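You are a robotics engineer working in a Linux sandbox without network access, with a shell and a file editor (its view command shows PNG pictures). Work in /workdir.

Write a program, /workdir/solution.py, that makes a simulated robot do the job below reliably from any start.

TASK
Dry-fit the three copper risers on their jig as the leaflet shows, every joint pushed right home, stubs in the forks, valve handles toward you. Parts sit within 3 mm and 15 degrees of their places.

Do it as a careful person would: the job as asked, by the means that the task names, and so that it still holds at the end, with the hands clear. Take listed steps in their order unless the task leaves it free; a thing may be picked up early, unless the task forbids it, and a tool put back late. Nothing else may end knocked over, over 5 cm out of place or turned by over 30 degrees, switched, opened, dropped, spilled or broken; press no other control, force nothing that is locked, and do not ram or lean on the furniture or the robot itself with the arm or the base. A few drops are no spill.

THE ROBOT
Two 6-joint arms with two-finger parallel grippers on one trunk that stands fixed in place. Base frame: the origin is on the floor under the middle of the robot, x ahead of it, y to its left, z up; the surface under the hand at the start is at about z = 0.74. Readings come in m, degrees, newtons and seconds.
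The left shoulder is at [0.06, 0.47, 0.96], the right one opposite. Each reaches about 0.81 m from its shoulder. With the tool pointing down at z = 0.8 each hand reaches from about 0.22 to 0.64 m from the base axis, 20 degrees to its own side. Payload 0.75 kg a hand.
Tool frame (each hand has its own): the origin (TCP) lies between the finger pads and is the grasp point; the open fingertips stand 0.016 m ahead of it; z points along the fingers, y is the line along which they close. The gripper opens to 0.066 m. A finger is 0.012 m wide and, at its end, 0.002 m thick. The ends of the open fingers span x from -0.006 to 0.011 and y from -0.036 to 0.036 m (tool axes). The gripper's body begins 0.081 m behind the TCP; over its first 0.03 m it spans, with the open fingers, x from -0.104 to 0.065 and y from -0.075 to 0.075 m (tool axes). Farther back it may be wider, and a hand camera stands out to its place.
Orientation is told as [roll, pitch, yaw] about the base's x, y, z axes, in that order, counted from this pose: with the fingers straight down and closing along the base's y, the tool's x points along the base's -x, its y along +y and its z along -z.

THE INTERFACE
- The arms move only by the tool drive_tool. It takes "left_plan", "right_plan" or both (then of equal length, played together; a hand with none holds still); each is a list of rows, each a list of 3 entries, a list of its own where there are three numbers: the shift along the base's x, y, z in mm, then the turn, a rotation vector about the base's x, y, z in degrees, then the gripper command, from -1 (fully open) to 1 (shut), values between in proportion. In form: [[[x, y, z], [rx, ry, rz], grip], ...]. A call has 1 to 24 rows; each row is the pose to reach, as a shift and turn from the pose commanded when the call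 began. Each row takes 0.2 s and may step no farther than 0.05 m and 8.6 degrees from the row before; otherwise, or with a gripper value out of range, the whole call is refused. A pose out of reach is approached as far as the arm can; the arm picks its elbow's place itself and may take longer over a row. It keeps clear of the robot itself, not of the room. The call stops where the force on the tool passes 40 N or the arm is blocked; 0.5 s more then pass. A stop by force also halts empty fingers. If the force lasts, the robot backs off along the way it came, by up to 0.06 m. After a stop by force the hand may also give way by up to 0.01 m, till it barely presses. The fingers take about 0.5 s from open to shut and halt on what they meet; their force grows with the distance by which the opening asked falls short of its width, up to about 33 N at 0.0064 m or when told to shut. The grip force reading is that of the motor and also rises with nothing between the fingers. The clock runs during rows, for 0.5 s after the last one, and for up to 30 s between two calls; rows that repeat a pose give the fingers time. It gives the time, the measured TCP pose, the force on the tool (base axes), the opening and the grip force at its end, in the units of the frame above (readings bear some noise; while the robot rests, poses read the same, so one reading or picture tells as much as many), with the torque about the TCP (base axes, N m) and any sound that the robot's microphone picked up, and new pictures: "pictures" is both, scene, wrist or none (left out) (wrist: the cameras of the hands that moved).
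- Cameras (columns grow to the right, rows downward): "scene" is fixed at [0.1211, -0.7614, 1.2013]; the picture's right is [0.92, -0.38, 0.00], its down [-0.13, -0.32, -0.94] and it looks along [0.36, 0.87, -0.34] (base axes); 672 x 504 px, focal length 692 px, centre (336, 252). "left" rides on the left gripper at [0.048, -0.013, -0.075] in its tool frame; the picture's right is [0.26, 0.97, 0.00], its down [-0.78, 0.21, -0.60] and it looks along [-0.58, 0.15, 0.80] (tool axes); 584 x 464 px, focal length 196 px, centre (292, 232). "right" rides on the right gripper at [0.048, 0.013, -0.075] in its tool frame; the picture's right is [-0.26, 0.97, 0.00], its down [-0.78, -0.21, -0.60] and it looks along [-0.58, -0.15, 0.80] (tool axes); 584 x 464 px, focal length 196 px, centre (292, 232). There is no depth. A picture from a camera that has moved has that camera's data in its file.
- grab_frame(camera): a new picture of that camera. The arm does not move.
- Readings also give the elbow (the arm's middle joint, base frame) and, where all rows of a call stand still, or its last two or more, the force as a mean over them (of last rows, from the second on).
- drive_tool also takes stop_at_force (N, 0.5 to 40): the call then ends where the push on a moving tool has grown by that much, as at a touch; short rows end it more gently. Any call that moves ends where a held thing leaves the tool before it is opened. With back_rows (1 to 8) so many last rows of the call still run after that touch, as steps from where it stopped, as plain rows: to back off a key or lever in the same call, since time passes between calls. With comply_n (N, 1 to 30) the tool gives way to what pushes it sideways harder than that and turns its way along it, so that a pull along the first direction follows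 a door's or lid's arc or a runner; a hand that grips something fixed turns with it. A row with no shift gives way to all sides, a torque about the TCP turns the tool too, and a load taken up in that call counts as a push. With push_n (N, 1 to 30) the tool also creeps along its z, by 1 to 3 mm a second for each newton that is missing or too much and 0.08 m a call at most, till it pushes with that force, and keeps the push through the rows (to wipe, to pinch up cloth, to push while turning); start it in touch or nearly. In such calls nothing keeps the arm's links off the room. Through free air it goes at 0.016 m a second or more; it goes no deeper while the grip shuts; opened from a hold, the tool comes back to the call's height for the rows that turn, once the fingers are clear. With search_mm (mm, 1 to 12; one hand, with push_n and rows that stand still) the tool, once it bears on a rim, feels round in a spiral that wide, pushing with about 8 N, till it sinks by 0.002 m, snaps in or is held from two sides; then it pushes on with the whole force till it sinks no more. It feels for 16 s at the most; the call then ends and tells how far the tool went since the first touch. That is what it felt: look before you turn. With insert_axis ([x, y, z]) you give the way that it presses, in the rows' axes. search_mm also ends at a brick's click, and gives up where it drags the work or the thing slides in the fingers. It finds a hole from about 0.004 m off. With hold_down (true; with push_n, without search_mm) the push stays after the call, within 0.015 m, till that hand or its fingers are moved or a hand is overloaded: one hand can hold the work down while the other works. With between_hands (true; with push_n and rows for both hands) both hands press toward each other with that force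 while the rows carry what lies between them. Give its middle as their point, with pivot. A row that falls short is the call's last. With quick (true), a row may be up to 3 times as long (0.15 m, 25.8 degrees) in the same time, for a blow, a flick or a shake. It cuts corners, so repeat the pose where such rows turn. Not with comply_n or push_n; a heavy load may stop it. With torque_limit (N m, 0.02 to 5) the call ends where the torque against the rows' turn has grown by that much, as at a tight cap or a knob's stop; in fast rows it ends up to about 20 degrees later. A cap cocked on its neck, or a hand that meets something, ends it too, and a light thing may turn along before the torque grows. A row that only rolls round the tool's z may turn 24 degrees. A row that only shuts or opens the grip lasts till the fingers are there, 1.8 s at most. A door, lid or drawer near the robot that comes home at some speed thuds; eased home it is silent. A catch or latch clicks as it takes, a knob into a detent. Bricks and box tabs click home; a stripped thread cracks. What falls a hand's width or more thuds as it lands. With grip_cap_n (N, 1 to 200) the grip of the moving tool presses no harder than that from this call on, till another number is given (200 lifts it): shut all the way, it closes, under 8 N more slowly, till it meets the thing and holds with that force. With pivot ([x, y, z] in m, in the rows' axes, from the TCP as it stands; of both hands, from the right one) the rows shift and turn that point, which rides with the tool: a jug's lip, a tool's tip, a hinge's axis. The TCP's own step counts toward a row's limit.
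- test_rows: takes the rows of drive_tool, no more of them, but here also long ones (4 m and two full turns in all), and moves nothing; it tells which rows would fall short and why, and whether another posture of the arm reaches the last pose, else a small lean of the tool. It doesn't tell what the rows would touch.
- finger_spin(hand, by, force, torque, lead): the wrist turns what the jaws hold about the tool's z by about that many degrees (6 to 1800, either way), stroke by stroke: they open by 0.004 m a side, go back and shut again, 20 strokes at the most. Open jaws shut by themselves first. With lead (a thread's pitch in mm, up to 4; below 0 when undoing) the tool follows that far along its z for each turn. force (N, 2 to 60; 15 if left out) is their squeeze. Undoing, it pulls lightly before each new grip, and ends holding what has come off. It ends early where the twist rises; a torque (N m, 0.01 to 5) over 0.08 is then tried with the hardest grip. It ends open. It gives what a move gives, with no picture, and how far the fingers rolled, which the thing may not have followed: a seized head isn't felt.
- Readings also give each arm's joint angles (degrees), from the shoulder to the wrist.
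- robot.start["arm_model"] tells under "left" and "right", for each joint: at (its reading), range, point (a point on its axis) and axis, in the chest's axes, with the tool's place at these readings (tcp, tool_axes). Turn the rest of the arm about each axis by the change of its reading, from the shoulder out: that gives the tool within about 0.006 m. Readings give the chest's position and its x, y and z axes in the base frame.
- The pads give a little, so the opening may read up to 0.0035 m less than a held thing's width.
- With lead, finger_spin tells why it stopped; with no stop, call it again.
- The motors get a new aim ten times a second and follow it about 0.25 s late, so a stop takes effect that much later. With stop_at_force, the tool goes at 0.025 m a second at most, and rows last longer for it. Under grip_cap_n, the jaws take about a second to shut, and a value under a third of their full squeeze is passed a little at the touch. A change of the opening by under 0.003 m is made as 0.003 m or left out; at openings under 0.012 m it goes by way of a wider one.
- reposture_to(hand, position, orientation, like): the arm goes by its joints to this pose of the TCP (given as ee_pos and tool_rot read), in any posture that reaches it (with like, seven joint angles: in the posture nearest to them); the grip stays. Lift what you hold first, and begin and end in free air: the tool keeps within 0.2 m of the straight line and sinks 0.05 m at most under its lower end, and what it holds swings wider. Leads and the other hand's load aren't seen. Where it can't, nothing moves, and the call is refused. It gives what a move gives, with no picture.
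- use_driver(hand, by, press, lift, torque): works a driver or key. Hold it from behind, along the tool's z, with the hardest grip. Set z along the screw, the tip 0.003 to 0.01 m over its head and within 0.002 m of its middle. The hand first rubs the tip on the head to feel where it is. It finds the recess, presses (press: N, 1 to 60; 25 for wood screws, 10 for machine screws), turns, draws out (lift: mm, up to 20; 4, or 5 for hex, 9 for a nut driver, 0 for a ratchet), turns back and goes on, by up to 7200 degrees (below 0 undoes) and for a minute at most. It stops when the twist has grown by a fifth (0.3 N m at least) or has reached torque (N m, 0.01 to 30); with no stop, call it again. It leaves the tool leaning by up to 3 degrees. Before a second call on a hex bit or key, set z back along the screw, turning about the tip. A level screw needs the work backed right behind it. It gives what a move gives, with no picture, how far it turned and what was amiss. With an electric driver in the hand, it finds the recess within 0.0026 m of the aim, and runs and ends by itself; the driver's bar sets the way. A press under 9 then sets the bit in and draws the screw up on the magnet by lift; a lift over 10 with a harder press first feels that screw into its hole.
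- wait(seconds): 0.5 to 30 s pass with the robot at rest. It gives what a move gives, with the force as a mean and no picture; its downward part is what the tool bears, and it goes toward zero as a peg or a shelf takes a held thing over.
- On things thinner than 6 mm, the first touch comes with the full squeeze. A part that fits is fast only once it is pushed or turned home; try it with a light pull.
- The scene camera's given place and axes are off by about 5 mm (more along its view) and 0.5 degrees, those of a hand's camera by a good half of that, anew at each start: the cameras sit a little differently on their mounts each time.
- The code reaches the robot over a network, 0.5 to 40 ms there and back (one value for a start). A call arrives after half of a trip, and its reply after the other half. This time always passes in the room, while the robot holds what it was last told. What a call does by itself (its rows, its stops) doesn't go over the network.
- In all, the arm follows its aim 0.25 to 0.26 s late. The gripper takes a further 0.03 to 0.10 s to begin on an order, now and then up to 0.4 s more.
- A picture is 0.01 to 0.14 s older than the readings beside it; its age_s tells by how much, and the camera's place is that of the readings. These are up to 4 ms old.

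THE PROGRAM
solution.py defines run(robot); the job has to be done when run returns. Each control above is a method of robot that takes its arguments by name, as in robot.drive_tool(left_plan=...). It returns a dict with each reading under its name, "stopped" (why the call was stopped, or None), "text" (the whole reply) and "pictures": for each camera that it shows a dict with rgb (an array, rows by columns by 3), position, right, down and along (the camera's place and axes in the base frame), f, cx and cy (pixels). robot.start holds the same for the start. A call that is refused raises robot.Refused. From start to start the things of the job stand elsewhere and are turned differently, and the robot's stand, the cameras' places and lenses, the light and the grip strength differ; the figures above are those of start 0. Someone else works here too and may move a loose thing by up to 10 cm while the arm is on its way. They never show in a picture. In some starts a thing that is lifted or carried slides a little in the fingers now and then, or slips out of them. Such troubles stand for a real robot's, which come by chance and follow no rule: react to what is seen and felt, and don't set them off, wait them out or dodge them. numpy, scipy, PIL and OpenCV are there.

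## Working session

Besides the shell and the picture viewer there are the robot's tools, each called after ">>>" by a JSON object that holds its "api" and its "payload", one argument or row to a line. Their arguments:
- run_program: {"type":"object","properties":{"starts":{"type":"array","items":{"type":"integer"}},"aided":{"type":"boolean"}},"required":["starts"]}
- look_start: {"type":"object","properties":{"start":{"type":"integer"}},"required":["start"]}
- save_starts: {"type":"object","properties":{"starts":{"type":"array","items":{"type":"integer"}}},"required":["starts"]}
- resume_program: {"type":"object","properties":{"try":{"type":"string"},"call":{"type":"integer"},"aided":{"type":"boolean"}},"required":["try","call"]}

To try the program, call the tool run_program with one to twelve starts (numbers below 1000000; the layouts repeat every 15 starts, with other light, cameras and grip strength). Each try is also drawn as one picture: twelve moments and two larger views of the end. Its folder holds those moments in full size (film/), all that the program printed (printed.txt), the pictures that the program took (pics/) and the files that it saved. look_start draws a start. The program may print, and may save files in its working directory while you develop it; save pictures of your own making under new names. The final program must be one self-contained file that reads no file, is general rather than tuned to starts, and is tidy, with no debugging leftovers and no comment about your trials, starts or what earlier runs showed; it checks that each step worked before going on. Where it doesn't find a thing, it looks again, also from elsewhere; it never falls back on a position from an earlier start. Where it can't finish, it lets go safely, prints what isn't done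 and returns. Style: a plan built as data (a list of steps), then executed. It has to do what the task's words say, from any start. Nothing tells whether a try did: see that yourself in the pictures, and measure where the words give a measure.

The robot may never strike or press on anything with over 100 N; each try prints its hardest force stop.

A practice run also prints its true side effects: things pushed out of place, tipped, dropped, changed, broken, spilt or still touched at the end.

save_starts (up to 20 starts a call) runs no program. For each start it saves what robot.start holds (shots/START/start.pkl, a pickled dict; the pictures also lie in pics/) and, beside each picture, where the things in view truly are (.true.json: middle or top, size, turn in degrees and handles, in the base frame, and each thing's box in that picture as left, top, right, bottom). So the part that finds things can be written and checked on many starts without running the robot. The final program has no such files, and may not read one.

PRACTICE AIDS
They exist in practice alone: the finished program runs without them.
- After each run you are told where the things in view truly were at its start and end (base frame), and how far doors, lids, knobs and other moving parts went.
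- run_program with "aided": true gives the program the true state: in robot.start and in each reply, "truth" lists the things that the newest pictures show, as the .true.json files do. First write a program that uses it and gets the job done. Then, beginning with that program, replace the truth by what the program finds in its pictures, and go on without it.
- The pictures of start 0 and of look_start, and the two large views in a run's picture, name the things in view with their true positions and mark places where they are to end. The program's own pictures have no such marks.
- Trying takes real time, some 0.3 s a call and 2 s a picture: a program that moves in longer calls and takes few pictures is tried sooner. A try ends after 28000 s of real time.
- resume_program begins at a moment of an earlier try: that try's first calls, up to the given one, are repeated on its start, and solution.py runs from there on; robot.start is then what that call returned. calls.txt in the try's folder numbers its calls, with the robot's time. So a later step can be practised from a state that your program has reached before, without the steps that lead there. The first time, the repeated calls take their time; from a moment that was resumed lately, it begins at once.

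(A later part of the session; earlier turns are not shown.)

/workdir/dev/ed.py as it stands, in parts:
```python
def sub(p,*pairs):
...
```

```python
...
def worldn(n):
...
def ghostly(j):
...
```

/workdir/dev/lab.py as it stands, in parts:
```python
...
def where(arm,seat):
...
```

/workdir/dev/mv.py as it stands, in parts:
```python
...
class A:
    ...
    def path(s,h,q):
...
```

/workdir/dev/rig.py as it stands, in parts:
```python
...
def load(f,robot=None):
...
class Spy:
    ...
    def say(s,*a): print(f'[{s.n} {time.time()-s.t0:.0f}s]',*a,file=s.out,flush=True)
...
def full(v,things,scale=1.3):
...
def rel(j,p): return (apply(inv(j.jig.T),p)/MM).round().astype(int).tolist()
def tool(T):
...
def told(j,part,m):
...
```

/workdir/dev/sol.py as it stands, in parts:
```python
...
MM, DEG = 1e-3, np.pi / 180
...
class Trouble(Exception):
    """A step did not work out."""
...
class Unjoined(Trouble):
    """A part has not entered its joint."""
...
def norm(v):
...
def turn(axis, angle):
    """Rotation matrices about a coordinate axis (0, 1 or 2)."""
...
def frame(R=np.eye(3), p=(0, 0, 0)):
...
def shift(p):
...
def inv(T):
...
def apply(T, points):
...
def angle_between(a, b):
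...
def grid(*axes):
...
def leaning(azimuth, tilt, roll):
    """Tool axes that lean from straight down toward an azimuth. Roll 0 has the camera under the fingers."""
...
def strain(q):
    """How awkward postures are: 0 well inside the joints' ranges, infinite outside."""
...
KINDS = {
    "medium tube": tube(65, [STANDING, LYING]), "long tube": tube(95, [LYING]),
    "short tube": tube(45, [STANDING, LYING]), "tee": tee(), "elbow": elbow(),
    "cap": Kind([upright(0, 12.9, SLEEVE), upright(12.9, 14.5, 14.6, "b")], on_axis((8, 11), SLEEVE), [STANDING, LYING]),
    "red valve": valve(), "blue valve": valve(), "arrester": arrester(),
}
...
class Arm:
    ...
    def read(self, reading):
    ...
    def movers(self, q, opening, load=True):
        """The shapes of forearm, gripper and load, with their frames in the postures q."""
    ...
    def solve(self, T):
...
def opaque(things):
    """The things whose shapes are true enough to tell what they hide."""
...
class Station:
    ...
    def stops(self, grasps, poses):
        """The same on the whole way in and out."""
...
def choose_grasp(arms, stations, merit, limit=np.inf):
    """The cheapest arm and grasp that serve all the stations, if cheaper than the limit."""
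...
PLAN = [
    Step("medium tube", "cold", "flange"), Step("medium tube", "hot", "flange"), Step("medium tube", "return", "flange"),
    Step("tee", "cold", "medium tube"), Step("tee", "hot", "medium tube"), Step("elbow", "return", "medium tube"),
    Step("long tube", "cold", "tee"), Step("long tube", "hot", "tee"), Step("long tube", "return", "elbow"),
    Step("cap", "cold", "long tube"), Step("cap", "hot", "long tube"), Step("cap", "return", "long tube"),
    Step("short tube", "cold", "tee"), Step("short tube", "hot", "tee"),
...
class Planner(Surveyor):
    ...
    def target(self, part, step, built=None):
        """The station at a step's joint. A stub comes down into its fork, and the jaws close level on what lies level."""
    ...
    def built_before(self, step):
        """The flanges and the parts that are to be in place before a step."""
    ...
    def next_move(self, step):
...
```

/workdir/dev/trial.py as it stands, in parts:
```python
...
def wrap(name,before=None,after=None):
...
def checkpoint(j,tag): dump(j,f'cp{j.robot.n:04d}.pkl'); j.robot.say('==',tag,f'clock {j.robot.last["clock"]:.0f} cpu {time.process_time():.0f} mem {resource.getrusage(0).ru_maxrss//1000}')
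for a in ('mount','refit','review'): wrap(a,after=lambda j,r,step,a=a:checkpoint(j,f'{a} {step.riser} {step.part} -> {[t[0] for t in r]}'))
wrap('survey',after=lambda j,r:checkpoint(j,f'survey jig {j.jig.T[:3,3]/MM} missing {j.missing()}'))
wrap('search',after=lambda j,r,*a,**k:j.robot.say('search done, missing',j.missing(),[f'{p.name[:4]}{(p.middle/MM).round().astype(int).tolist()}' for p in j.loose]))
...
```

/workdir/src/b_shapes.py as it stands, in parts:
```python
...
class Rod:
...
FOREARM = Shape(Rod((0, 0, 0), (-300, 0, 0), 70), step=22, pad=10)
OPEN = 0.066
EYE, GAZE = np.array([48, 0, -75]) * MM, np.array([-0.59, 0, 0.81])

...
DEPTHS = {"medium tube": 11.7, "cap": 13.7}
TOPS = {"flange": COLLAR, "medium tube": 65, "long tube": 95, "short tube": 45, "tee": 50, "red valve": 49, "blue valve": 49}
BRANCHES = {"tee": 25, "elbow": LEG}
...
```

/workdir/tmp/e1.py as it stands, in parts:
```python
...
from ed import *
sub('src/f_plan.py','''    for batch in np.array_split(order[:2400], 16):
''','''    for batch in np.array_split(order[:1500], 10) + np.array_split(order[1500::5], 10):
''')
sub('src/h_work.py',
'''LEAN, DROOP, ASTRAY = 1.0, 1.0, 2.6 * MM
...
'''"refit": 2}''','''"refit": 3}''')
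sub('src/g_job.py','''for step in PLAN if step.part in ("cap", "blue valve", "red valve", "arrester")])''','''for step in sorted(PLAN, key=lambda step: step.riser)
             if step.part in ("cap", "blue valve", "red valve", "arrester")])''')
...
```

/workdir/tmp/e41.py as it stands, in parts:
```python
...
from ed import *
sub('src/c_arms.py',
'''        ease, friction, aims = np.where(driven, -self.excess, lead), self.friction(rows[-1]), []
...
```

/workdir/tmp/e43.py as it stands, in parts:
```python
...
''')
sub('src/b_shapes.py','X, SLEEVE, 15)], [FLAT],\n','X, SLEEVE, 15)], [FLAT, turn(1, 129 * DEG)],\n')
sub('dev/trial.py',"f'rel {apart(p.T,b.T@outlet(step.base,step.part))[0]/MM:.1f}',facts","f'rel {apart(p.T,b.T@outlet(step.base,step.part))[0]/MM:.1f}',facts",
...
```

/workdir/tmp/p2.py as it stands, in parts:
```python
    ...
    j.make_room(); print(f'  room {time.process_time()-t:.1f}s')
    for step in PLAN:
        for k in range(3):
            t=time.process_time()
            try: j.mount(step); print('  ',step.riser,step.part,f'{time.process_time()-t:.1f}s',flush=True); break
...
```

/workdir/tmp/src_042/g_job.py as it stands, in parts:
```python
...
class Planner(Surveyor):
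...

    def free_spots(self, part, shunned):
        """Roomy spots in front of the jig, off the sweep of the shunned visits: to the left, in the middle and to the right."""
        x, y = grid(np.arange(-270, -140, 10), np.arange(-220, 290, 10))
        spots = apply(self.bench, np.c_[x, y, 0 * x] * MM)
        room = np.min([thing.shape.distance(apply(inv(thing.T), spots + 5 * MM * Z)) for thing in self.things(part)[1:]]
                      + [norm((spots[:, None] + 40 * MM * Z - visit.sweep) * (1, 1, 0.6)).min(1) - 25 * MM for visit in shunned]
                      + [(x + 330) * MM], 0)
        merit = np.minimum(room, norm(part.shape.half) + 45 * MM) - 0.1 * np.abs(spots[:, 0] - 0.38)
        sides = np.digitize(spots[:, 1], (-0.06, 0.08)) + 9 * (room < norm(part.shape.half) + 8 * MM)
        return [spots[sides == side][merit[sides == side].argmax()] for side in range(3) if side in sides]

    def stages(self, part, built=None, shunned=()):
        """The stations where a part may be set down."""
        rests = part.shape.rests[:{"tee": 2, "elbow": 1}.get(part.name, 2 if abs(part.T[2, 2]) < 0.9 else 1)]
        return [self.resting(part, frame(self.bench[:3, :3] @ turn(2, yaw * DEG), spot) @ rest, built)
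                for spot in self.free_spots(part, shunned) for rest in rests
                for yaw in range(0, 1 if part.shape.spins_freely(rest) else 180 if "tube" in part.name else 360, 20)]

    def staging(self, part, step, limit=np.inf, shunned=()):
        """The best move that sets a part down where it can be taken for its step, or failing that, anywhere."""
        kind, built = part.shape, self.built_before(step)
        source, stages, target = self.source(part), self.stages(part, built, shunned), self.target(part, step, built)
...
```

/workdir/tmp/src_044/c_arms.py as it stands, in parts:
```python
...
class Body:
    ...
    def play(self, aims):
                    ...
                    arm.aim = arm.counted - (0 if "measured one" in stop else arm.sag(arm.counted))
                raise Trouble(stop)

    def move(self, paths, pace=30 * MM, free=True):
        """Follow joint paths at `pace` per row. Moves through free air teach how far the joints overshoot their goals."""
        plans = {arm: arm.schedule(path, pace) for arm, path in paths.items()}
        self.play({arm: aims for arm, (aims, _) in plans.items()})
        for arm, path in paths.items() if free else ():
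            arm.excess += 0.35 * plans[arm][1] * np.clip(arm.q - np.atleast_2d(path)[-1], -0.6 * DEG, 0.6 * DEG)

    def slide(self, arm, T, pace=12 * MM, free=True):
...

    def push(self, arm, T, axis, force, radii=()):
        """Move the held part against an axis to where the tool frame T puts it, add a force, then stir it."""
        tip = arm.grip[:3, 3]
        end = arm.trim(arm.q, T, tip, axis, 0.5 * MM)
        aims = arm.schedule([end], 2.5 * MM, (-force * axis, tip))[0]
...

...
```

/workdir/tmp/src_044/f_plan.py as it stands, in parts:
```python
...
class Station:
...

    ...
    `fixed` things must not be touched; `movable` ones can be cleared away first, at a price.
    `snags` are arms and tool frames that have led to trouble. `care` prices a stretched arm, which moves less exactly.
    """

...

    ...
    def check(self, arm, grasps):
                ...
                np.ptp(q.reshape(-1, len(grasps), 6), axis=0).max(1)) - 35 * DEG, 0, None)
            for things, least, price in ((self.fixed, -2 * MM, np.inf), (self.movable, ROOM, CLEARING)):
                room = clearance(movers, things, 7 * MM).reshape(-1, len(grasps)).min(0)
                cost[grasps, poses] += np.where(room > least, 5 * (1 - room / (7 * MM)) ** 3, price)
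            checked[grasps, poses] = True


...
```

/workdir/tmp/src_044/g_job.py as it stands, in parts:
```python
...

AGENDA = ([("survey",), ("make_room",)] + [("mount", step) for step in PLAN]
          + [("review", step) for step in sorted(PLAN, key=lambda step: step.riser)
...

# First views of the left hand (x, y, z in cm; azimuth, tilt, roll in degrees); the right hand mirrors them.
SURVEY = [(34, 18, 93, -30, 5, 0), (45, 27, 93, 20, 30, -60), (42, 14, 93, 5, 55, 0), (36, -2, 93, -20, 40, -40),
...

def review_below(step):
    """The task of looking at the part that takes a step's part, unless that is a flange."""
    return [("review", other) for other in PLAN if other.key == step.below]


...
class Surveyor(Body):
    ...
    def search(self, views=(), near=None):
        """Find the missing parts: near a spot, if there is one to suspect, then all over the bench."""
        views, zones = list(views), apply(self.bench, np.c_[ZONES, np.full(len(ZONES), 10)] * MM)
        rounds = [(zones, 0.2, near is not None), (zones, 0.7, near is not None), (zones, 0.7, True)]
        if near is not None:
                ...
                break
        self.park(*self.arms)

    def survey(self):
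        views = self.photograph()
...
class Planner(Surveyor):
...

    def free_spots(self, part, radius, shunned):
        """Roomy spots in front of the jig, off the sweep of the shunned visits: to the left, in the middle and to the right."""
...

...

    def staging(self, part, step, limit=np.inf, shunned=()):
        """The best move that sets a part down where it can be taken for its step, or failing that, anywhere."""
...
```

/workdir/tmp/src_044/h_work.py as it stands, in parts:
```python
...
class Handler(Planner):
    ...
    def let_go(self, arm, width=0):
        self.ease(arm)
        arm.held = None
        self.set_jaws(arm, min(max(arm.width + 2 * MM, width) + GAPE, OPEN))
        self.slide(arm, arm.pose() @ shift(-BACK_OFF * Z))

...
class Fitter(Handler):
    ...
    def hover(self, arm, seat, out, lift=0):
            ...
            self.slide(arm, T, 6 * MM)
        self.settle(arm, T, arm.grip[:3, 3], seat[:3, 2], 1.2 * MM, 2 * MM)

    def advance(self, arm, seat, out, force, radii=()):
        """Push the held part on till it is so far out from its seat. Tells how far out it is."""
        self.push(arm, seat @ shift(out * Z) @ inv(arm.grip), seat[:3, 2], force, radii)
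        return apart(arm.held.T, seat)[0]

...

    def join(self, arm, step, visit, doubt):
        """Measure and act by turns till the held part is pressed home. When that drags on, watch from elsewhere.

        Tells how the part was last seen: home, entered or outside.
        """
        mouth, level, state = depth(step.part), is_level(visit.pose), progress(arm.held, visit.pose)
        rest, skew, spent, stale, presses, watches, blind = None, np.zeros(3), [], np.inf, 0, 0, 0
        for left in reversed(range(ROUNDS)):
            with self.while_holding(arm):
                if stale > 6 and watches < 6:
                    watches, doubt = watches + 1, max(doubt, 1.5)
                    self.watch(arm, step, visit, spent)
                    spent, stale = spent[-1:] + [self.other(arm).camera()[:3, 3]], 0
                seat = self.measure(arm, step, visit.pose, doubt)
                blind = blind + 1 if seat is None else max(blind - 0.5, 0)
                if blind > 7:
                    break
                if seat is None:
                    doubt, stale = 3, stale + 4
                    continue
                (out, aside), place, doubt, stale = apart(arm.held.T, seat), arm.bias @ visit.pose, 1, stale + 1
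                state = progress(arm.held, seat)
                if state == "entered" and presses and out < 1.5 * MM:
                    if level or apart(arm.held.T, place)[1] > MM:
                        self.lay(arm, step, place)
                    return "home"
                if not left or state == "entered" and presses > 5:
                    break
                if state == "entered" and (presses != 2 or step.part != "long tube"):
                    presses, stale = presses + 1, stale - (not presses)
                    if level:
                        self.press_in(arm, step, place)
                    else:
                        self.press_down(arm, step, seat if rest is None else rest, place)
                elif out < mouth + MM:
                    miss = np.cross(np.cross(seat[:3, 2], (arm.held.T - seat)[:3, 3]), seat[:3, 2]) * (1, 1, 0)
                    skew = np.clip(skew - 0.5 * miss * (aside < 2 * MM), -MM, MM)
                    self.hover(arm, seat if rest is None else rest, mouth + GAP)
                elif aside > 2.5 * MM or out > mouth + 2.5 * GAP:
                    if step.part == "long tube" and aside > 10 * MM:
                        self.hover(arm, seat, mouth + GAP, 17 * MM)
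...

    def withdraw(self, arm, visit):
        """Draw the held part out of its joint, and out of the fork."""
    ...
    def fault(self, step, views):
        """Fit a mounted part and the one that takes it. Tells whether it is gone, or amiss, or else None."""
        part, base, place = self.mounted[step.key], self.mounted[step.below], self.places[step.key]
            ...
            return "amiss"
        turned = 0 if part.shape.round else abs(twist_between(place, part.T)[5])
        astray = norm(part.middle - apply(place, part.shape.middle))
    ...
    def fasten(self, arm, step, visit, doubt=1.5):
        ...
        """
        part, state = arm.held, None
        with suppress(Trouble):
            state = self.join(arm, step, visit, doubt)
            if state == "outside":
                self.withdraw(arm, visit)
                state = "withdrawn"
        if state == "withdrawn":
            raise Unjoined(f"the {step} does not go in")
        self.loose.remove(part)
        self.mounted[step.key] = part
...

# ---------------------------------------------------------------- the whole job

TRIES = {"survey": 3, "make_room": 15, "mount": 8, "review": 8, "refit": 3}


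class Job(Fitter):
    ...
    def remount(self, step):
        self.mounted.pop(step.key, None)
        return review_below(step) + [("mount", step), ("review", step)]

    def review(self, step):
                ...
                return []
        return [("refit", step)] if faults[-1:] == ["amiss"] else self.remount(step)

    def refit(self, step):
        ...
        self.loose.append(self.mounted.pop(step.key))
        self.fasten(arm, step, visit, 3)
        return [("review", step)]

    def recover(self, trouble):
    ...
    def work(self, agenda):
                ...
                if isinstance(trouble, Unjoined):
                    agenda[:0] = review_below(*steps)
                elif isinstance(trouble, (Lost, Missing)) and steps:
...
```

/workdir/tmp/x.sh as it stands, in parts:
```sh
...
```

```bash
cd /workdir && export OMP_NUM_THREADS=1 && cat > tmp/v7.py <<'E'
import sys; sys.path.insert(0,'/workdir/dev')
from ghost import *
for n in (0,2,3,9,14):
    j=worldn(n); print('L',n,j.jig.T[:2,3])
    for step in PLAN[:3]+PLAN[6:7]+PLAN[9:10]:
        part=next(p for p in j.loose if p.name==step.part); st=j.target(part,step,j.built_before(step)); st.movable=[]; out=[]
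        for arm in j.arms:
            m=choose_grasp([arm],[st],part.shape.joining)
            if m:
                v=m.visits[0]; i=np.abs(st.poses-v.pose).sum((1,2)).argmin(); T,o=st.stops(np.array([m.grasp]),np.array([i])); mv=arm.movers(arm.solve(T),o,False)
                out.append(f'{arm.name[0]} c{m.cost:.1f} {tool(v.tool)} jig{(clearance(mv,[j.jig],15*MM)/MM).round().astype(int).tolist()} all{clearance(mv,st.fixed,15*MM).min()/MM:.0f}')
        print('  ',step.riser,step.part,out)
j=load('/workdir/runs/044_start39/cp0121.pkl'); step=PLAN[0]; part=[p for p in j.loose if p.name==step.part][0]; part.T=j.bench@shift((-.201,.01,0))
for q in range(2):
    p,m,d=j.next_move(step); print(told(j,p,m),d); st=j.target(part,step); v=m.visits[1]; i=np.abs(st.poses-v.pose).sum((1,2)).argmin(); T,o=st.stops(np.array([m.grasp]),np.array([i])); mv=m.arm.movers(m.arm.solve(T),o,False); print(clearance(mv,[j.jig],15*MM)/MM)
E
python3 tmp/v7.py; tmp/x.sh 044_start39 152 200 200
```

```text
L 0 [0.55 0.  ]
   cold medium tube ['l c6.4 az-90/t50/r-0 jig[5, 6, 8, 5, 11, 13] all5', 'r c7.3 az90/t50/r0 jig[6, 6, 12, 6, 11, 14] all6']
   hot medium tube ['l c2.5 az-84/t60/r-0 jig[7, 11, 15, 10, 10, 13] all7', 'r c14.0 az60/t50/r-180 jig[0, 4, 6, 2, 3, 3] all0']
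   return medium tube ['l c13.6 az-60/t50/r180 jig[0, 2, 3, 1, 2, 3] all0', 'r c2.4 az78/t70/r0 jig[6, 10, 15, 10, 10, 10] all6']
   cold long tube ['l c5.2 az-10/t30/r168 jig[12, 15, 15, 6, 15, 15] all6', 'r c5.3 az10/t30/r-168 jig[12, 15, 15, 6, 15, 15] all6']
   cold cap ['l c4.1 az-10/t30/r168 jig[15, 15, 15, 15, 15, 15] all2', 'r c4.1 az20/t32/r-157 jig[15, 15, 15, 15, 15, 15] all2']
L 2 [0.6  0.09]
   cold medium tube ['l c7.0 az-91/t50/r-0 jig[5, 6, 8, 5, 11, 13] all5']
   hot medium tube ['l c2.7 az-85/t60/r-0 jig[7, 11, 15, 10, 10, 13] all7']
   return medium tube ['l c12.4 az-0/t70/r0 jig[5, 3, 2, -1, -1, -1] all-1', 'r c4.8 az72/t70/r0 jig[5, 10, 15, 8, 8, 9] all5']
   cold long tube ['l c4.6 az-0/t30/r-180 jig[12, 15, 15, 6, 15, 15] all6', 'r c13.3 az22/t56/r-143 jig[15, 15, 15, 11, 15, 15] all11']
   cold cap ['l c3.8 az-10/t30/r169 jig[15, 15, 15, 15, 15, 15] all2', 'r c8.0 az30/t49/r-138 jig[15, 15, 15, 15, 15, 15] all2']
L 3 [ 0.54 -0.05]
   cold medium tube ['l c9.9 az-66/t50/r180 jig[3, 5, 11, 2, 5, 10] all2', 'r c5.1 az91/t40/r0 jig[6, 6, 11, 6, 11, 14] all6']
   hot medium tube ['l c2.7 az-84/t60/r-0 jig[7, 11, 15, 10, 10, 13] all7', 'r c9.8 az85/t50/r0 jig[2, 2, 6, 3, 3, 3] all2']
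   return medium tube ['l c23.5 az-60/t60/r180 jig[-1, 2, 2, -1, 2, 2] all-1', 'r c2.2 az79/t70/r0 jig[6, 10, 15, 10, 10, 10] all6']
   cold long tube ['l c6.4 az-4/t50/r172 jig[14, 15, 15, 8, 15, 15] all8', 'r c4.6 az1/t30/r-180 jig[12, 15, 15, 6, 15, 15] all6']
   cold cap ['l c4.7 az-19/t32/r157 jig[15, 15, 15, 15, 15, 15] all2', 'r c3.8 az11/t30/r-168 jig[15, 15, 15, 15, 15, 15] all2']
L 9 [ 0.64 -0.06]
   cold medium tube ['r c11.9 az-1/t70/r-0 jig[5, 3, 2, -1, -1, -1] all-1']
   hot medium tube ['l c7.1 az-66/t70/r0 jig[3, 7, 13, 6, 6, 7] all3', 'r c18.0 az23/t70/r-0 jig[-2, -2, -2, -2, -1, 1] all-2']
   return medium tube ['r c3.6 az71/t70/r-0 jig[5, 10, 15, 8, 8, 9] all5']
   cold long tube ['l c11.6 az-19/t54/r150 jig[15, 15, 15, 15, 15, 15] all15', 'r c5.7 az6/t41/r-171 jig[14, 15, 15, 8, 15, 15] all8']
   cold cap ['l c7.0 az-19/t54/r150 jig[15, 15, 15, 15, 15, 15] all2', 'r c4.3 az19/t32/r-157 jig[15, 15, 15, 15, 15, 15] all2']
L 14 [0.59 0.  ]
   cold medium tube ['l c10.1 az-66/t50/r180 jig[3, 5, 11, 2, 5, 10] all2', 'r c11.4 az67/t50/r-180 jig[1, 1, 5, 1, 1, 6] all1']
   hot medium tube ['l c3.0 az-78/t60/r-0 jig[6, 10, 15, 9, 9, 11] all6', 'r c22.3 az30/t70/r0 jig[-2, -2, -1, -2, -1, 2] all-2']
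   return medium tube ['l c19.8 az-30/t60/r-0 jig[-2, -2, -1, -2, -1, 3] all-2', 'r c3.0 az73/t70/r0 jig[5, 10, 15, 8, 8, 9] all5']
   cold long tube ['l c5.8 az-7/t40/r171 jig[14, 15, 15, 8, 15, 15] all8', 'r c5.9 az8/t40/r-171 jig[14, 15, 15, 8, 15, 15] all8']
   cold cap ['l c4.4 az-19/t32/r157 jig[15, 15, 15, 15, 15, 15] all2', 'r c4.4 az20/t32/r-157 jig[15, 15, 15, 15, 15, 15] all2']
medium tube@[-201, 10] R c12.2 hold[0, 0, 38] d2 az109/t60/r-0 > az-1/t60/r-0 True
[ 4.58  3.42  1.92 -0.49 -0.49 -0.49]
medium tube@[-201, 10] R c12.2 hold[0, 0, 38] d2 az109/t60/r-0 > az-1/t60/r-0 True
[ 4.58  3.42  1.92 -0.49 -0.49 -0.49]
152 watch d211 axis64 own71
154 meas [ 3.7 5.5 52. ] tilt 1 0.58 0.46 slip [-4. 1.6 0.7] [-0. -3. 0.] flan[0.0 -0.2 0.4|0 -0 0] medi(649,-46,843 t1 y-85)
164 hover [41.7 8.8]
166 meas None 0.58 0.24 slip [-4.8 1.3 0.8] [ 1. -3. -1.] flan[-0.0 -0.2 0.4|0 -0 0] medi(645,-43,833 t2 y-87)
168 meas [ 2.1 6.5 44.4] tilt 4 0.56 0.33 slip [-7.2 -0.7 0.6] [ 2. -6. -3.] flan[0.0 -0.2 0.5|0 0 0] medi(645,-43,833 t2 y-87)
178 hover [42.6 5.5]
180 meas [-1.7 5.6 42.7] tilt 6 0.56 0.38 slip [-6.6 -1. -0.5] [ 3. -3. -4.] flan[-0.0 -0.2 0.5|-0 0 0] medi(642,-45,831 t5 y-88)
190 hover [47.4 13.1]
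193 watch d208 axis73 own70
195 meas [ 2.5 11. 47.9] tilt 1 0.53 0.42 slip [-7.2 -2.3 0. ] [ 3. -5. -4.] flan[0.1 0.2 0.4|-0 0 -0] medi(644,-38,836 t5 y-86)
```

```bash
cd /workdir && export OMP_NUM_THREADS=1 && cat > tmp/v8.py <<'E'
import sys; sys.path.insert(0,'/workdir/dev')
from ghost import *
import re
src=open('/workdir/dev/sol.py').read()
for n in range(15):
    j=worldn(n); print('L',n,j.jig.T[:2,3],end=' ')
    for step in PLAN[:3]:
        part=next(p for p in j.loose if p.name==step.part); out=[]
        for least in (-2,0,1.5):
            st=j.target(part,step,j.built_before(step)); st.movable=[]
            C=sol.clearance
            def cl(mv,things,e):
                r=C(mv,things,e); return np.where(r>least*MM,r,-1) if things is st.fixed else r
            sol.clearance=cl; m=choose_grasp(j.arms,[st],part.shape.joining); sol.clearance=C
            s=m and f'{m.arm.name[0]} c{m.cost:.1f} {tool(m.visits[0].tool)} q{m.arm.solve(m.visits[0].tool)[1:3]/DEG//1}'
            if s not in out: out.append(s)
        if len(out)>1 or m.cost>6: print('\n     ',step.riser,out,end='')
    print()
E
python3 tmp/v8.py
```

```text
L 0 [0.55 0.  ] 
      cold ['l c6.4 az-90/t50/r-0 q[62. 46.]']
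L 1 [0.54 0.1 ] 
L 2 [0.6  0.09] 
      cold ['l c7.0 az-91/t50/r-0 q[63. 43.]']
L 3 [ 0.54 -0.05] 
L 4 [0.6 0. ] 
      cold ['l c10.5 az-66/t50/r180 q[59. 49.]']
L 5 [0.65 0.06] 
      cold ['l c11.7 az-65/t50/r-180 q[63. 42.]']
      return ['r c7.9 az66/t70/r-0 q[69. 45.]']
L 6 [0.54 0.  ] 
L 7 [ 0.55 -0.  ] 
      cold ['r c6.8 az90/t50/r1 q[62. 46.]']
L 8 [0.54 0.  ] 
      cold ['l c6.0 az-90/t50/r-0 q[60. 49.]']
L 9 [ 0.64 -0.06] 
      cold ['r c11.9 az-1/t70/r-0 q[69. 46.]', 'r c12.2 az65/t50/r180 q[62. 44.]', 'r c19.6 az59/t40/r180 q[64. 33.]']
      hot ['l c7.1 az-66/t70/r0 q[68. 47.]']
L 10 [0.54 0.  ] 
L 11 [ 0.6 -0.1] 
      cold ['r c6.2 az83/t40/r-0 q[57. 51.]']
L 12 [0.6  0.01] 
      cold ['l c10.1 az-65/t50/r180 q[57. 53.]']
L 13 [ 0.59 -0.  ] 
      cold ['l c10.3 az-66/t50/r180 q[58. 51.]']
L 14 [0.59 0.  ] 
      cold ['l c10.1 az-66/t50/r180 q[57. 54.]']
```

```bash
cd /workdir && export OMP_NUM_THREADS=1 && python3 - <<'E'
import sys; sys.path.insert(0,'dev')
from ed import *
sub('src/c_arms.py',
'''                raise Trouble(stop)

''','''                raise Trouble(stop)
            if any(arm.held and not arm.holds() for arm in aims):
                raise Trouble("a part has slipped from the fingers")

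''',
'''            arm.excess += 0.35 * plans[arm][1] * np.clip(arm.q - np.atleast_2d(path)[-1], -0.6 * DEG, 0.6 * DEG)
''','''            overshoot = plans[arm][1] * np.clip(arm.q - np.atleast_2d(path)[-1], -0.6 * DEG, 0.6 * DEG)
            arm.excess = np.clip(arm.excess + 0.35 * overshoot, -DEG, DEG)
''',
'''    def push(self, arm, T, axis, force, radii=()):
        """Move the held part against an axis to where the tool frame T puts it, add a force, then stir it."""
        tip = arm.grip[:3, 3]
''','''    def push(self, arm, T, axis, force, radii=()):
        """Move the held part, or the fingertips, against an axis to where the tool frame T puts it, add a force, then stir."""
        tip = arm.grip[:3, 3] if arm.held else FINGERTIP
''')
sub('src/b_shapes.py','OPEN = 0.066\n','OPEN, FINGERTIP = 0.066, 16 * MM * Z\n',
 '"short tube": 45, "tee": 50, "red valve": 49, "blue valve": 49}','"short tube": 45, "tee": 50, "cap": 14.5,\n        "red valve": 49, "blue valve": 49}')
sub('src/f_plan.py',
'''            for things, least, price in ((self.fixed, -2 * MM, np.inf), (self.movable, ROOM, CLEARING)):
                room = clearance(movers, things, 7 * MM).reshape(-1, len(grasps)).min(0)
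                cost[grasps, poses] += np.where(room > least, 5 * (1 - room / (7 * MM)) ** 3, price)
''','''            for things, least, price in ((self.fixed, -2 * MM, np.inf), (self.movable, ROOM, CLEARING)):
                room = clearance(movers, things, 7 * MM).reshape(-1, len(grasps)).min(0)
                cost[grasps, poses] += np.where(room > least, 5 * (1 - room / (7 * MM)) ** 3 + 2 * self.care * (room < 0), price)
''',
'''`care` prices a stretched arm, which moves less exactly.''','''`care` prices a graze, and a stretched arm, which is less exact.''')
between('src/g_job.py','AGENDA = (','# First views','''MOUNTING = [("mount", step) for step in PLAN]
AGENDA = ([("survey",), ("make_room",), *MOUNTING[:6], ("make_room",), *MOUNTING[6:]]
          + [("review", step) for part in ("blue valve", "red valve", "arrester", "cap") for step in PLAN if step.part == part])

''')
sub('src/g_job.py',
'''def review_below(step):
    """The task of looking at the part that takes a step's part, unless that is a flange."""
    return [("review", other) for other in PLAN if other.key == step.below]
''','''def reviews(riser, *parts):
    """The tasks of looking at those of the named parts that a riser has."""
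    return [("review", step) for part in parts for step in PLAN if step.key == (riser, part)]
''',
'''        views, zones = list(views), apply(self.bench, np.c_[ZONES, np.full(len(ZONES), 10)] * MM)
''','''        self.park(*self.arms)
        views, zones = list(views), apply(self.bench, np.c_[ZONES, np.full(len(ZONES), 10)] * MM)
''')
between('src/g_job.py','    def free_spots(','    def staging(','''    def free_spots(self, part, shunned):
        """The roomiest spots in front of the jig, off the sweep of the shunned visits: to the left, in the middle, to the right."""
        x, y = grid(np.arange(-270, -140, 10), np.arange(-220, 290, 10))
        spots = apply(self.bench, np.c_[x, y, 0 * x] * MM)
        room = np.min([thing.shape.distance(apply(inv(thing.T), spots + 5 * MM * Z)) for thing in self.things(part)[1:]]
                      + [norm((spots[:, None] + 40 * MM * Z - visit.sweep) * (1, 1, 0.6)).min(1) - 25 * MM for visit in shunned]
                      + [(x + 330) * MM], 0)
        merit = np.minimum(room, norm(part.shape.half) + 45 * MM) - 0.1 * np.abs(spots[:, 0] - 0.38)
        sides = np.digitize(spots[:, 1], (-0.06, 0.08)) + 9 * (room < 23 * MM)
        return [spots[sides == side][merit[sides == side].argmax()] for side in range(3) if side in sides]

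    def stages(self, part, built=None, shunned=()):
        """The stations where a part may be set down."""
        kind = part.shape
        rests = kind.rests[:{"tee": 2, "elbow": 1}.get(part.name, 2 if abs(part.T[2, 2]) < 0.9 else 1)]
        poses = [frame(self.bench[:3, :3] @ turn(2, yaw * DEG), spot) @ rest for spot in self.free_spots(part, shunned) for rest in rests
                 for yaw in range(0, 1 if kind.spins_freely(rest) else 180 if "tube" in part.name else 360, 20)]
        room = clearance([(kind, np.reshape(poses, (-1, 4, 4)))], self.things(part)[1:], 15 * MM)
        return [self.resting(part, T, built) for T in itertools.compress(poses, room > 14 * MM)]

''')
sub('src/h_work.py',
'''        self.settle(arm, T, arm.grip[:3, 3], seat[:3, 2], 1.2 * MM, 2 * MM)

''','''        self.settle(arm, T, arm.grip[:3, 3], seat[:3, 2], 1.2 * MM, 2 * MM)
        if norm((arm.held.T - T @ arm.grip)[:3, 3]) > 6 * MM:
            self.ease(arm)
            raise Trouble("something is in the way at the joint")

''')
between('src/h_work.py','    def join(','    def withdraw(','''    def join(self, arm, step, visit, doubt):
        """Measure and act by turns till the held part is pressed home. When that drags on, watch from elsewhere.

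        Tells how the part was last seen: home, entered or outside.
        """
        mouth, level, state = depth(step.part), is_level(visit.pose), progress(arm.held, visit.pose)
        rest, skew, spent, stale, presses, watches, setbacks = None, np.zeros(3), [], np.inf, 0, 0, 0
        for left in reversed(range(ROUNDS)):
            if setbacks > 7:
                break
            try:
                if stale > 6 and watches < 6:
                    watches, doubt = watches + 1, max(doubt, 1.5)
                    self.watch(arm, step, visit, spent)
                    spent, stale = spent[-1:] + [self.other(arm).camera()[:3, 3]], 0
                seat = self.measure(arm, step, visit.pose, doubt)
                if seat is None:
                    doubt, stale, setbacks = 3, stale + 4, setbacks + 1
                    continue
                (out, aside), place, state = apart(arm.held.T, seat), arm.bias @ visit.pose, progress(arm.held, seat)
                doubt, stale, setbacks = 1, stale + 1, max(setbacks - 0.5, 0)
                if state == "entered" and presses and out < 1.5 * MM:
                    if level or apart(arm.held.T, place)[1] > MM:
                        self.lay(arm, step, place)
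                    return "home"
                if not left or state == "entered" and presses > 5:
                    break
                if state == "entered" and (presses != 2 or step.part != "long tube"):
                    presses, stale = presses + 1, stale - (not presses)
                    if level:
                        self.press_in(arm, step, place)
                    else:
                        self.press_down(arm, step, seat if rest is None else rest, place)
                elif out < mouth + MM:
                    miss = np.cross(np.cross(seat[:3, 2], (arm.held.T - seat)[:3, 3]), seat[:3, 2]) * (1, 1, 0)
                    skew = np.clip(skew - 0.5 * miss * (aside < 2 * MM), -MM, MM)
                    self.hover(arm, seat if rest is None else rest, mouth + GAP)
                elif aside > 2.5 * MM or out > mouth + 2.5 * GAP:
                    if step.part == "long tube" and aside > 10 * MM:
                        self.hover(arm, seat, mouth + GAP, 17 * MM)
                    self.hover(arm, seat, mouth + GAP)
                else:
                    rest, presses = seat, 0
                    any(self.peck(arm, shift(skew) @ seat, place, step.base == "flange") for _ in range(1 if level else 3))
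            except Trouble as trouble:
                if not arm.holds():
                    raise
                print(f"Trouble: {trouble}.")
                setbacks += 2.5
        return state

''')
sub('src/h_work.py',
'''Tells whether it is gone, or amiss, or else None."""''','''Tells whether it is gone, amiss, or a cap that has slid out; else None."""''',
'''        turned = 0 if part.shape.round''','''        if step.part == "cap" and apart(part.T, place)[0] > 1.6 * MM:
            return "out"
        turned = 0 if part.shape.round''')
between('src/h_work.py','''        part, state = arm.held, None
''','''        self.loose.remove(part)''','''        part, state = arm.held, None
        with suppress(Trouble):
            state = self.join(arm, step, visit, doubt)
            if state == "outside":
                self.withdraw(arm, visit)
        if state == "outside" and progress(part, visit.pose) == "outside":
            raise Unjoined(f"the {step} does not go in")
''')
sub('src/h_work.py',
'''

# ---------------------------------------------------------------- the whole job
''','''
    def fingering(self, cap):
        """The arm and the tool frame that best put the edge of the shut fingertips on a cap's face."""
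        R = leaning(*np.radians(grid((-20, 0, 20), (50, 60, 70), (0, 180))))
        inward = -cap.T[:3, 2] @ R
        edges = FINGERTIP + 5 * MM * np.sign(inward * X)
        tools = frame(R, apply(cap.T, TOPS["cap"] * MM * Z)) @ shift(-edges)
        options = []
        for arm in self.arms:
            q = arm.solve(tools)
            room = clearance(arm.movers(np.nan_to_num(q), 0), self.things(cap), 10 * MM)
            costs = strain(q) + 3 * angle_between(inward, Z) ** 2 + 9 * (1 - room / (10 * MM))
            options += [(costs.min(), arm, tools[costs.argmin()])] if costs.min() < 9 else []
        if not options:
            raise Trouble("no hand can get at a cap's face")
        return min(options, key=lambda option: option[0])[1:]

    def push_home(self, step):
        """Push a cap and its stub back home with the shut fingertips, in short steps, till the pictures show them there."""
        cap, place = self.mounted[step.key], self.places[step.key]
        (arm, tool), axis = self.fingering(cap), place[:3, 2]
        self.park(self.other(arm))
        self.set_jaws(arm, 0)
        self.go(arm, arm.solve(shift(25 * MM * axis) @ tool))
        pushing = arm.things(arm.solve(tool))
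        self.side_view(self.other(arm), place, (0, 14 * MM), [apply(tool, EYE)], self.things() + arm.things() + pushing,
                       opaque(self.things(cap, self.mounted[step.below])) + pushing, 0.09)
        gap, least = 5 * MM, -apart(cap.T, place)[0] - 5 * MM
        self.slide(arm, shift(gap * axis) @ tool, 6 * MM)
        while gap > least:
            self.fault(step, [self.look(arm), self.look(self.other(arm))])
            if apart(cap.T, place)[0] < 0.8 * MM:
                break
            gap -= 1.2 * MM
            self.push(arm, shift(gap * axis) @ tool, axis, 0.5)
        self.slide(arm, shift(25 * MM * axis) @ arm.pose(), 6 * MM)


# ---------------------------------------------------------------- the whole job
''',
'"refit": 3}','"refit": 3, "nudge": 3}',
'return review_below(step) + [("mount", step), ("review", step)]','return reviews(*step.below) + [("mount", step), ("review", step)]',
'''        return [("refit", step)] if faults[-1:] == ["amiss"] else self.remount(step)
''','''        if step.key not in self.mounted or faults[-1] == "gone":
            return self.remount(step)
        return [("nudge" if faults[-1] == "out" else "refit", step)]

    def nudge(self, step):
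        """Push a cap home, and see that the riser's top has stayed put."""
        self.push_home(step)
        return reviews(step.riser, *["arrester"] * ((step.riser, "arrester") in self.mounted), "cap")
''',
'''        self.fasten(arm, step, visit, 3)
        return [("review", step)]
''','''        self.fasten(arm, step, visit, 3)
        return [("review", step)]
''',
'agenda[:0] = review_below(*steps)','agenda[:0] = reviews(*steps[0].below)')
E
python3 build.py; grep -n contextmanager src/*.py; grep -n "make_room\|AGENDA" dev/*.py tmp/p2.py | head
```

```text
src/a_base.py:11:from contextlib import contextmanager, suppress
dev/sol.py:1395:AGENDA = ([("survey",), ("make_room",), *MOUNTING[:6], ("make_room",), *MOUNTING[6:]]
dev/sol.py:1757:    def make_room(self):
dev/sol.py:2058:TRIES = {"survey": 3, "make_room": 15, "mount": 8, "review": 8, "refit": 3, "nudge": 3}
dev/sol.py:2149:                    agenda[:0] = [("make_room",)]
dev/sol.py:2164:    undone = job.work(AGENDA)
dev/trial.py:67:def rest_of(j): return [t for t in AGENDA[2:] if t[0]!='mount' or t[1].key not in j.mounted]
tmp/p2.py:5:    j.make_room(); print(f'  room {time.process_time()-t:.1f}s')
```

```bash
cd /workdir && export OMP_NUM_THREADS=1 && python3 - <<'E'
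import sys; sys.path.insert(0,'dev')
from ed import *
sub('src/a_base.py','import contextmanager, suppress','import suppress')
sub('src/h_work.py','''        self.ease(arm)
        arm.held = None
''','''        arm.held = None
        self.ease(arm)
''')
sub('dev/trial.py',"for a in ('mount','refit','review'):","for a in ('mount','refit','review','nudge'):",
"wrap('survey',","wrap('fingering',after=lambda j,r,cap:j.robot.say('finger',r[0].name,tool(r[1])))\nwrap('survey',")
sub('tmp/p2.py',"    for step in PLAN:\n","    for step in PLAN:\n        if step==PLAN[6]: t=time.process_time(); j.make_room(); print(f'  room2 {time.process_time()-t:.1f}s')\n")
E
python3 build.py; cat > tmp/v9.py <<'E'
import sys; sys.path.insert(0,'/workdir/dev')
from ghost import *
for n in (0,1,2,3,5,9,11):
    j=worldn(n); ghostly(j); j.loose=[]; j.w=.002
    for s in PLAN: j.mounted[s.key]=Thing(s.part,KINDS[s.part],j.places[s.key])
    for s in PLAN[9:12]:
        t=time.process_time(); cap=j.mounted[s.key]; cap.T=cap.T@shift(3*MM*Z); a,T=j.fingering(cap)
        try: j.push_home(s); ok='ok'
        except Trouble as e: ok=e
        w=j.other(a).camera()[:3,3]-cap.middle
        print(n,s.riser,a.name,tool(T),(a.solve(T)/DEG).round(),ok,f'eye {norm(w)/MM:.0f} {angle_between(w,cap.T[:3,2])/DEG:.0f} {time.process_time()-t:.1f}s',flush=True)
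E
python3 tmp/v9.py > tmp/o1.txt 2>&1 & python3 tmp/p2.py 9 > tmp/o2.txt 2>&1; wait; cat tmp/o1.txt; grep -v -E 'watch|  q ' tmp/o2.txt | cut -c1-150
```

```text
0 cold left az0/t70/r0 [ -70.   50.   80.   87.   62. -126.] ok eye 98 79 0.6s
0 hot left az0/t70/r0 [ -66.   40.  102.   96.   60. -140.] ok eye 116 97 0.8s
0 return right az0/t70/r0 [ 67.  41. 101. -95.  60. 139.] ok eye 126 89 1.1s
1 cold left az0/t70/r0 [ -66.   38.  107.   98.   60. -143.] ok eye 101 83 0.4s
1 hot left az0/t70/r0 [ -60.   31.  124.  109.   59. -155.] ok eye 140 77 0.5s
1 return right az0/t70/r0 [ 72.  53.  73. -83.  64. 121.] ok eye 97 73 1.4s
2 cold left az0/t70/r0 [ -59.   42.   99.  101.   55. -138.] ok eye 109 96 0.6s
2 hot left az0/t70/r0 [ -53.   35.  115.  113.   54. -151.] ok eye 128 92 0.7s
2 return left az0/t70/r0 [ -64.   51.   78.   89.   58. -124.] ok eye 91 93 0.7s
3 cold right az0/t70/r0 [ 68.  44.  93. -92.  61. 134.] ok eye 133 81 0.9s
3 hot left az0/t70/r0 [ -69.   46.   89.   90.   61. -132.] ok eye 120 84 1.4s
3 return right az0/t70/r0 [  64.   36.  113. -101.   60.  147.] ok eye 110 74 4.7s
5 cold left az0/t70/r0 [ -57.   50.   81.   95.   52. -126.] ok eye 117 79 0.4s
5 hot left az0/t70/r0 [ -51.   41.  100.  108.   50. -140.] ok eye 140 81 0.5s
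5 return right az0/t70/r0 [ 59.  54.  72. -91.  53. 120.] ok eye 127 83 1.0s
9 cold right az0/t70/r0 [ 57.  49.  82. -95.  52. 127.] ok eye 116 76 0.7s
9 hot left az0/t70/r0 [ -59.   54.   72.   90.   54. -120.] the left arm finds no clear way eye 630 69 9.7s
9 return right az0/t70/r0 [  52.   40.  101. -108.   51.  141.] the left arm finds no clear way eye 191 82 17.6s
11 cold right az0/t70/r0 [  59.   41.  100. -101.   55.  139.] ok eye 114 75 0.6s
11 hot right az0/t70/r0 [ 64.  50.  79. -90.  58. 125.] ok eye 96 77 0.6s
11 return right az0/t70/r0 [  53.   33.  118. -113.   55.  152.] ok eye 130 77 0.8s
LAYOUT 9 [ 0.64 -0.06]
    take short tube@[-107, -57] R c4.0 hold[0, 0, 25] d2 az-3/t20/r178 > az-40/t20/r-180 STAGE[-260, 10, 4]
    take arrester@[-107, 88] L c3.9 hold[0, 0, 42] d2 az-39/t30/r2 > az9/t30/r-0 STAGE[-240, 280, 22]
  room 7.2s
    take medium tube@[-137, 173] R c12.9 hold[0, 0, 52] d12 az59/t50/r180 > az65/t50/r180
   cold medium tube 5.4s
    take medium tube@[-41, 173] L c8.3 hold[0, 0, 52] d12 az10/t60/r0 > az-66/t60/r0
   hot medium tube 5.4s
    take medium tube@[-88, 219] L c4.3 hold[0, 0, 38] d2 az29/t30/r-1 > az-70/t30/r0 STAGE[-200, 10, 14]
    take medium tube@[-200, 10] R c4.1 hold[0, 0, 31] d12 az-1/t60/r-0 > az71/t60/r-0
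   return medium tube 7.9s
    take tee@[-261, -180] R c6.1 hold[0, 0, 6] d12 az58/t30/r179 > az9/t60/r-0 STAGE[-200, 10, 7]
    take tee@[-200, 10] R c4.1 hold[0, 0, 44] d2 az114/t60/r-0 > az14/t60/r-0
   cold tee 3.9s
    take arrester@[-177, 229] L c4.2 hold[0, 0, 42] d2 az19/t30/r179 > az-70/t30/r-180 STAGE[-200, 10, 22]
    take arrester@[-240, 280] L c4.9 hold[0, 0, 42] d2 az-100/t30/r-179 > az-90/t30/r-179 STAGE[-150, 110, 22]
    take tee@[-236, 159] L c7.4 hold[0, 0, 44] d12 az-86/t30/r-179 > az29/t60/r-0 STAGE[-260, 150, 7]
    take tee@[-260, 150] L c5.0 hold[0, 0, 44] d8 az-75/t60/r0 > az-16/t60/r-0
   hot tee 8.7s
    take elbow@[-132, 25] R c11.4 hold[-22, 0, 28] d12 az-7/t11/r177 > az-99/t10/r-178 STAGE[-260, -180, -10]
    take elbow@[-260, -180] R c9.5 hold[-22, 0, 28] d12 az170/t20/r-180 > az69/t90/r-90
   return elbow 1.9s
  room2 2.2s
    take long tube@[-152, -182] R c6.9 hold[0, 0, 61] d12 az-96/t30/r-180 > az9/t31/r-168
   cold long tube 2.9s
    take long tube@[-32, -197] R c9.0 hold[0, 0, 12] d12 az41/t14/r-48 > az79/t10/r0 STAGE[-270, 130, -10]
    take long tube@[-270, 130] L c7.5 hold[0, 0, 61] d12 az-101/t40/r-180 > az-8/t41/r171
   hot long tube 6.3s
    take long tube@[46, -222] R c10.9 hold[0, 0, 75] d12 az32/t14/r-47 > az29/t12/r30
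   return long tube 1.9s
    take cap@[-215, -54] R c4.6 hold[0, 0, 11] d12 az-1/t50/r-0 > az6/t41/r-171
   cold cap 1.4s
    take cap@[-278, 234] L c4.9 hold[0, 0, 11] d12 az49/t50/r-0 > az-15/t42/r162
   hot cap 1.7s
    take cap@[-234, 215] R c5.2 hold[0, 0, 11] d12 az39/t50/r-0 > az6/t41/r-171
   return cap 1.3s
    take short tube@[-260, 10] R c3.3 hold[0, 0, 32] d2 az89/t60/r-0 > az17/t60/r-0
   cold short tube 1.5s
    take short tube@[-210, -112] L c4.9 hold[0, 0, 32] d8 az-41/t61/r-1 > az-54/t60/r0
   hot short tube 1.3s
    take blue valve@[-206, 83] R c5.0 hold[0, 0, 20] d2 az6/t50/r-0 > az14/t50/r-0
   cold blue valve 2.6s
    take red valve@[-175, -210] R c6.6 hold[0, 0, 20] d2 az69/t10/r-3 > az83/t10/r-2 STAGE[-250, 90, 6]
    take red valve@[-250, 90] L c6.3 hold[0, 0, 43] d12 az-95/t70/r0 > az-16/t70/r-0
   hot red valve 3.3s
    take arrester@[-200, 10] R c3.2 hold[0, 0, 33] d2 az79/t60/r-0 > az17/t60/r-0
   cold arrester 1.1s
    take arrester@[-150, 110] L c3.9 hold[0, 0, 33] d2 az-1/t60/r-0 > az-48/t60/r0
   hot arrester 1.7s
DONE 9 cpu 70 sim 912 {(28, True): 97, 't': 16.177985705000033}
```

```bash
cd /workdir && export OMP_NUM_THREADS=1 && cat > tmp/v10.py <<'E'
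import sys; sys.path.insert(0,'/workdir/dev')
from ghost import *
for rep in range(6):
    j=worldn(9); ghostly(j); j.loose=[]; j.w=.002
    for s in PLAN: j.mounted[s.key]=Thing(s.part,KINDS[s.part],j.places[s.key])
    for s in PLAN[9:12]:
        t=time.process_time(); cap=j.mounted[s.key]; cap.T=cap.T@shift(3*MM*Z); a,T=j.fingering(cap)
        try: j.push_home(s)
        except Trouble as e:
            print(rep,s.riser,e,[f.name+str(f.lineno) for f in traceback.extract_tb(e.__traceback__)])
            for a in j.arms:
                print('  ',a.name,(a.q/DEG).round(),tool(a.pose()),rel(j,a.pose()[:3,3]),a.width,[(t.name,round(c/MM)) for t in j.things()+j.other(a).things() if (c:=clearance(a.movers(a.q[None],a.width),[t],30*MM)[0])<28*MM])
            break
    print(dict(j.routes))
E
python3 tmp/v10.py
```

```text
{(28, True): 9, 't': 1.8172493799999998}
{(28, True): 9, 't': 1.8631617290000002}
{(28, True): 9, 't': 1.8924106190000014}
{(28, True): 9, 't': 1.784629838999999}
{(28, True): 9, 't': 1.9249592200000016}
{(28, True): 9, 't': 1.9116332590000074}
```

```bash
cd /workdir && export OMP_NUM_THREADS=1 && sed -i 's/for rep in range(6):/for rep in (0,1,2,3,5,9):/; s/worldn(9)/worldn(rep)/; s/^            break/            dump((j.arms,j.fixtures,j.mounted),"\/workdir\/tmp\/trap.pkl"); break/' tmp/v10.py && python3 tmp/v10.py
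```

```text
{(28, True): 8, 't': 1.3765378700000004}
{(28, True): 8, 't': 1.387808569999999}
{(28, True): 8, 't': 1.1718032500000009}
{(28, True): 7, 't': 5.576090548000002, (28, False): 2, (15, True): 1}
{(28, True): 8, 't': 1.2345167000000004}
9 hot the left arm finds no clear way ['<module>8', 'push_home2041', 'go1441']
   left [-33.  59.  55. -64.  39.  -1.] az-76/t56/r-87 [-70, 63, 77] 0.0 [('jig', 5), ('long tube', -6), ('cap', -2), ('red valve', 16)]
   right [  0. -20. 100.   0.  80.   0.] az0/t20/r0 [-261, -416, 369] 0.0 []
{(28, True): 4, 't': 10.535084537000007, (28, False): 1, (15, False): 2, (8, False): 1}
```

```bash
cd /workdir && export OMP_NUM_THREADS=1 && python3 - <<'E'
import sys; sys.path.insert(0,'dev')
from ed import *
sub('src/h_work.py','''        self.park(self.other(arm))
        self.set_jaws(arm, 0)
''','''        self.park(*self.arms)
        self.set_jaws(arm, 0)
''')
E
python3 build.py; python3 tmp/p2.py 5 7 11 1 > tmp/o1.txt 2>&1 & python3 tmp/p2.py 6 13 10 14 > tmp/o2.txt 2>&1; wait; grep -h -E 'TROUBLE|DONE|room|Error' tmp/o1.txt tmp/o2.txt | cut -c1-190; grep -c STAGE tmp/o1.txt tmp/o2.txt
```

```text
  room 10.4s
  room2 5.7s
DONE 5 cpu 94 sim 909 {(28, True): 93, 't': 20.544899451000056, (28, False): 1, (15, True): 1}
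  room 25.2s
  room2 5.1s
DONE 7 cpu 126 sim 910 {(28, True): 89, 't': 35.07933601399979, (28, False): 4, (15, True): 1, (15, False): 4, (8, True): 2}
  room 10.5s
  room2 3.0s
DONE 11 cpu 75 sim 737 {(28, True): 81, 't': 15.773545114000086}
  room 14.5s
  room2 3.8s
  TROUBLE red valve of the hot riser the left arm finds no clear way 21 ['<module>', 'mount', 'fetch', 'tk', 'take', 'approach', 'go']
DONE 1 cpu 104 sim 814 {(28, True): 84, 't': 28.412367861000234, (28, False): 1, (15, False): 2, (8, False): 1}
  room 25.3s
  room2 12.2s
DONE 6 cpu 140 sim 742 {(28, True): 80, 't': 23.323586250000023, (28, False): 2, (15, True): 1}
  room 12.3s
  room2 7.0s
DONE 13 cpu 94 sim 855 {(28, True): 90, 't': 15.959867395000117}
  room 22.1s
  room2 14.0s
DONE 10 cpu 123 sim 758 {(28, True): 80, 't': 19.249907672999996, (28, False): 1, (15, True): 1}
  room 14.5s
  room2 5.9s
DONE 14 cpu 92 sim 766 {(28, True): 85, 't': 15.822685193999973}
tmp/o1.txt:28
tmp/o2.txt:21
```

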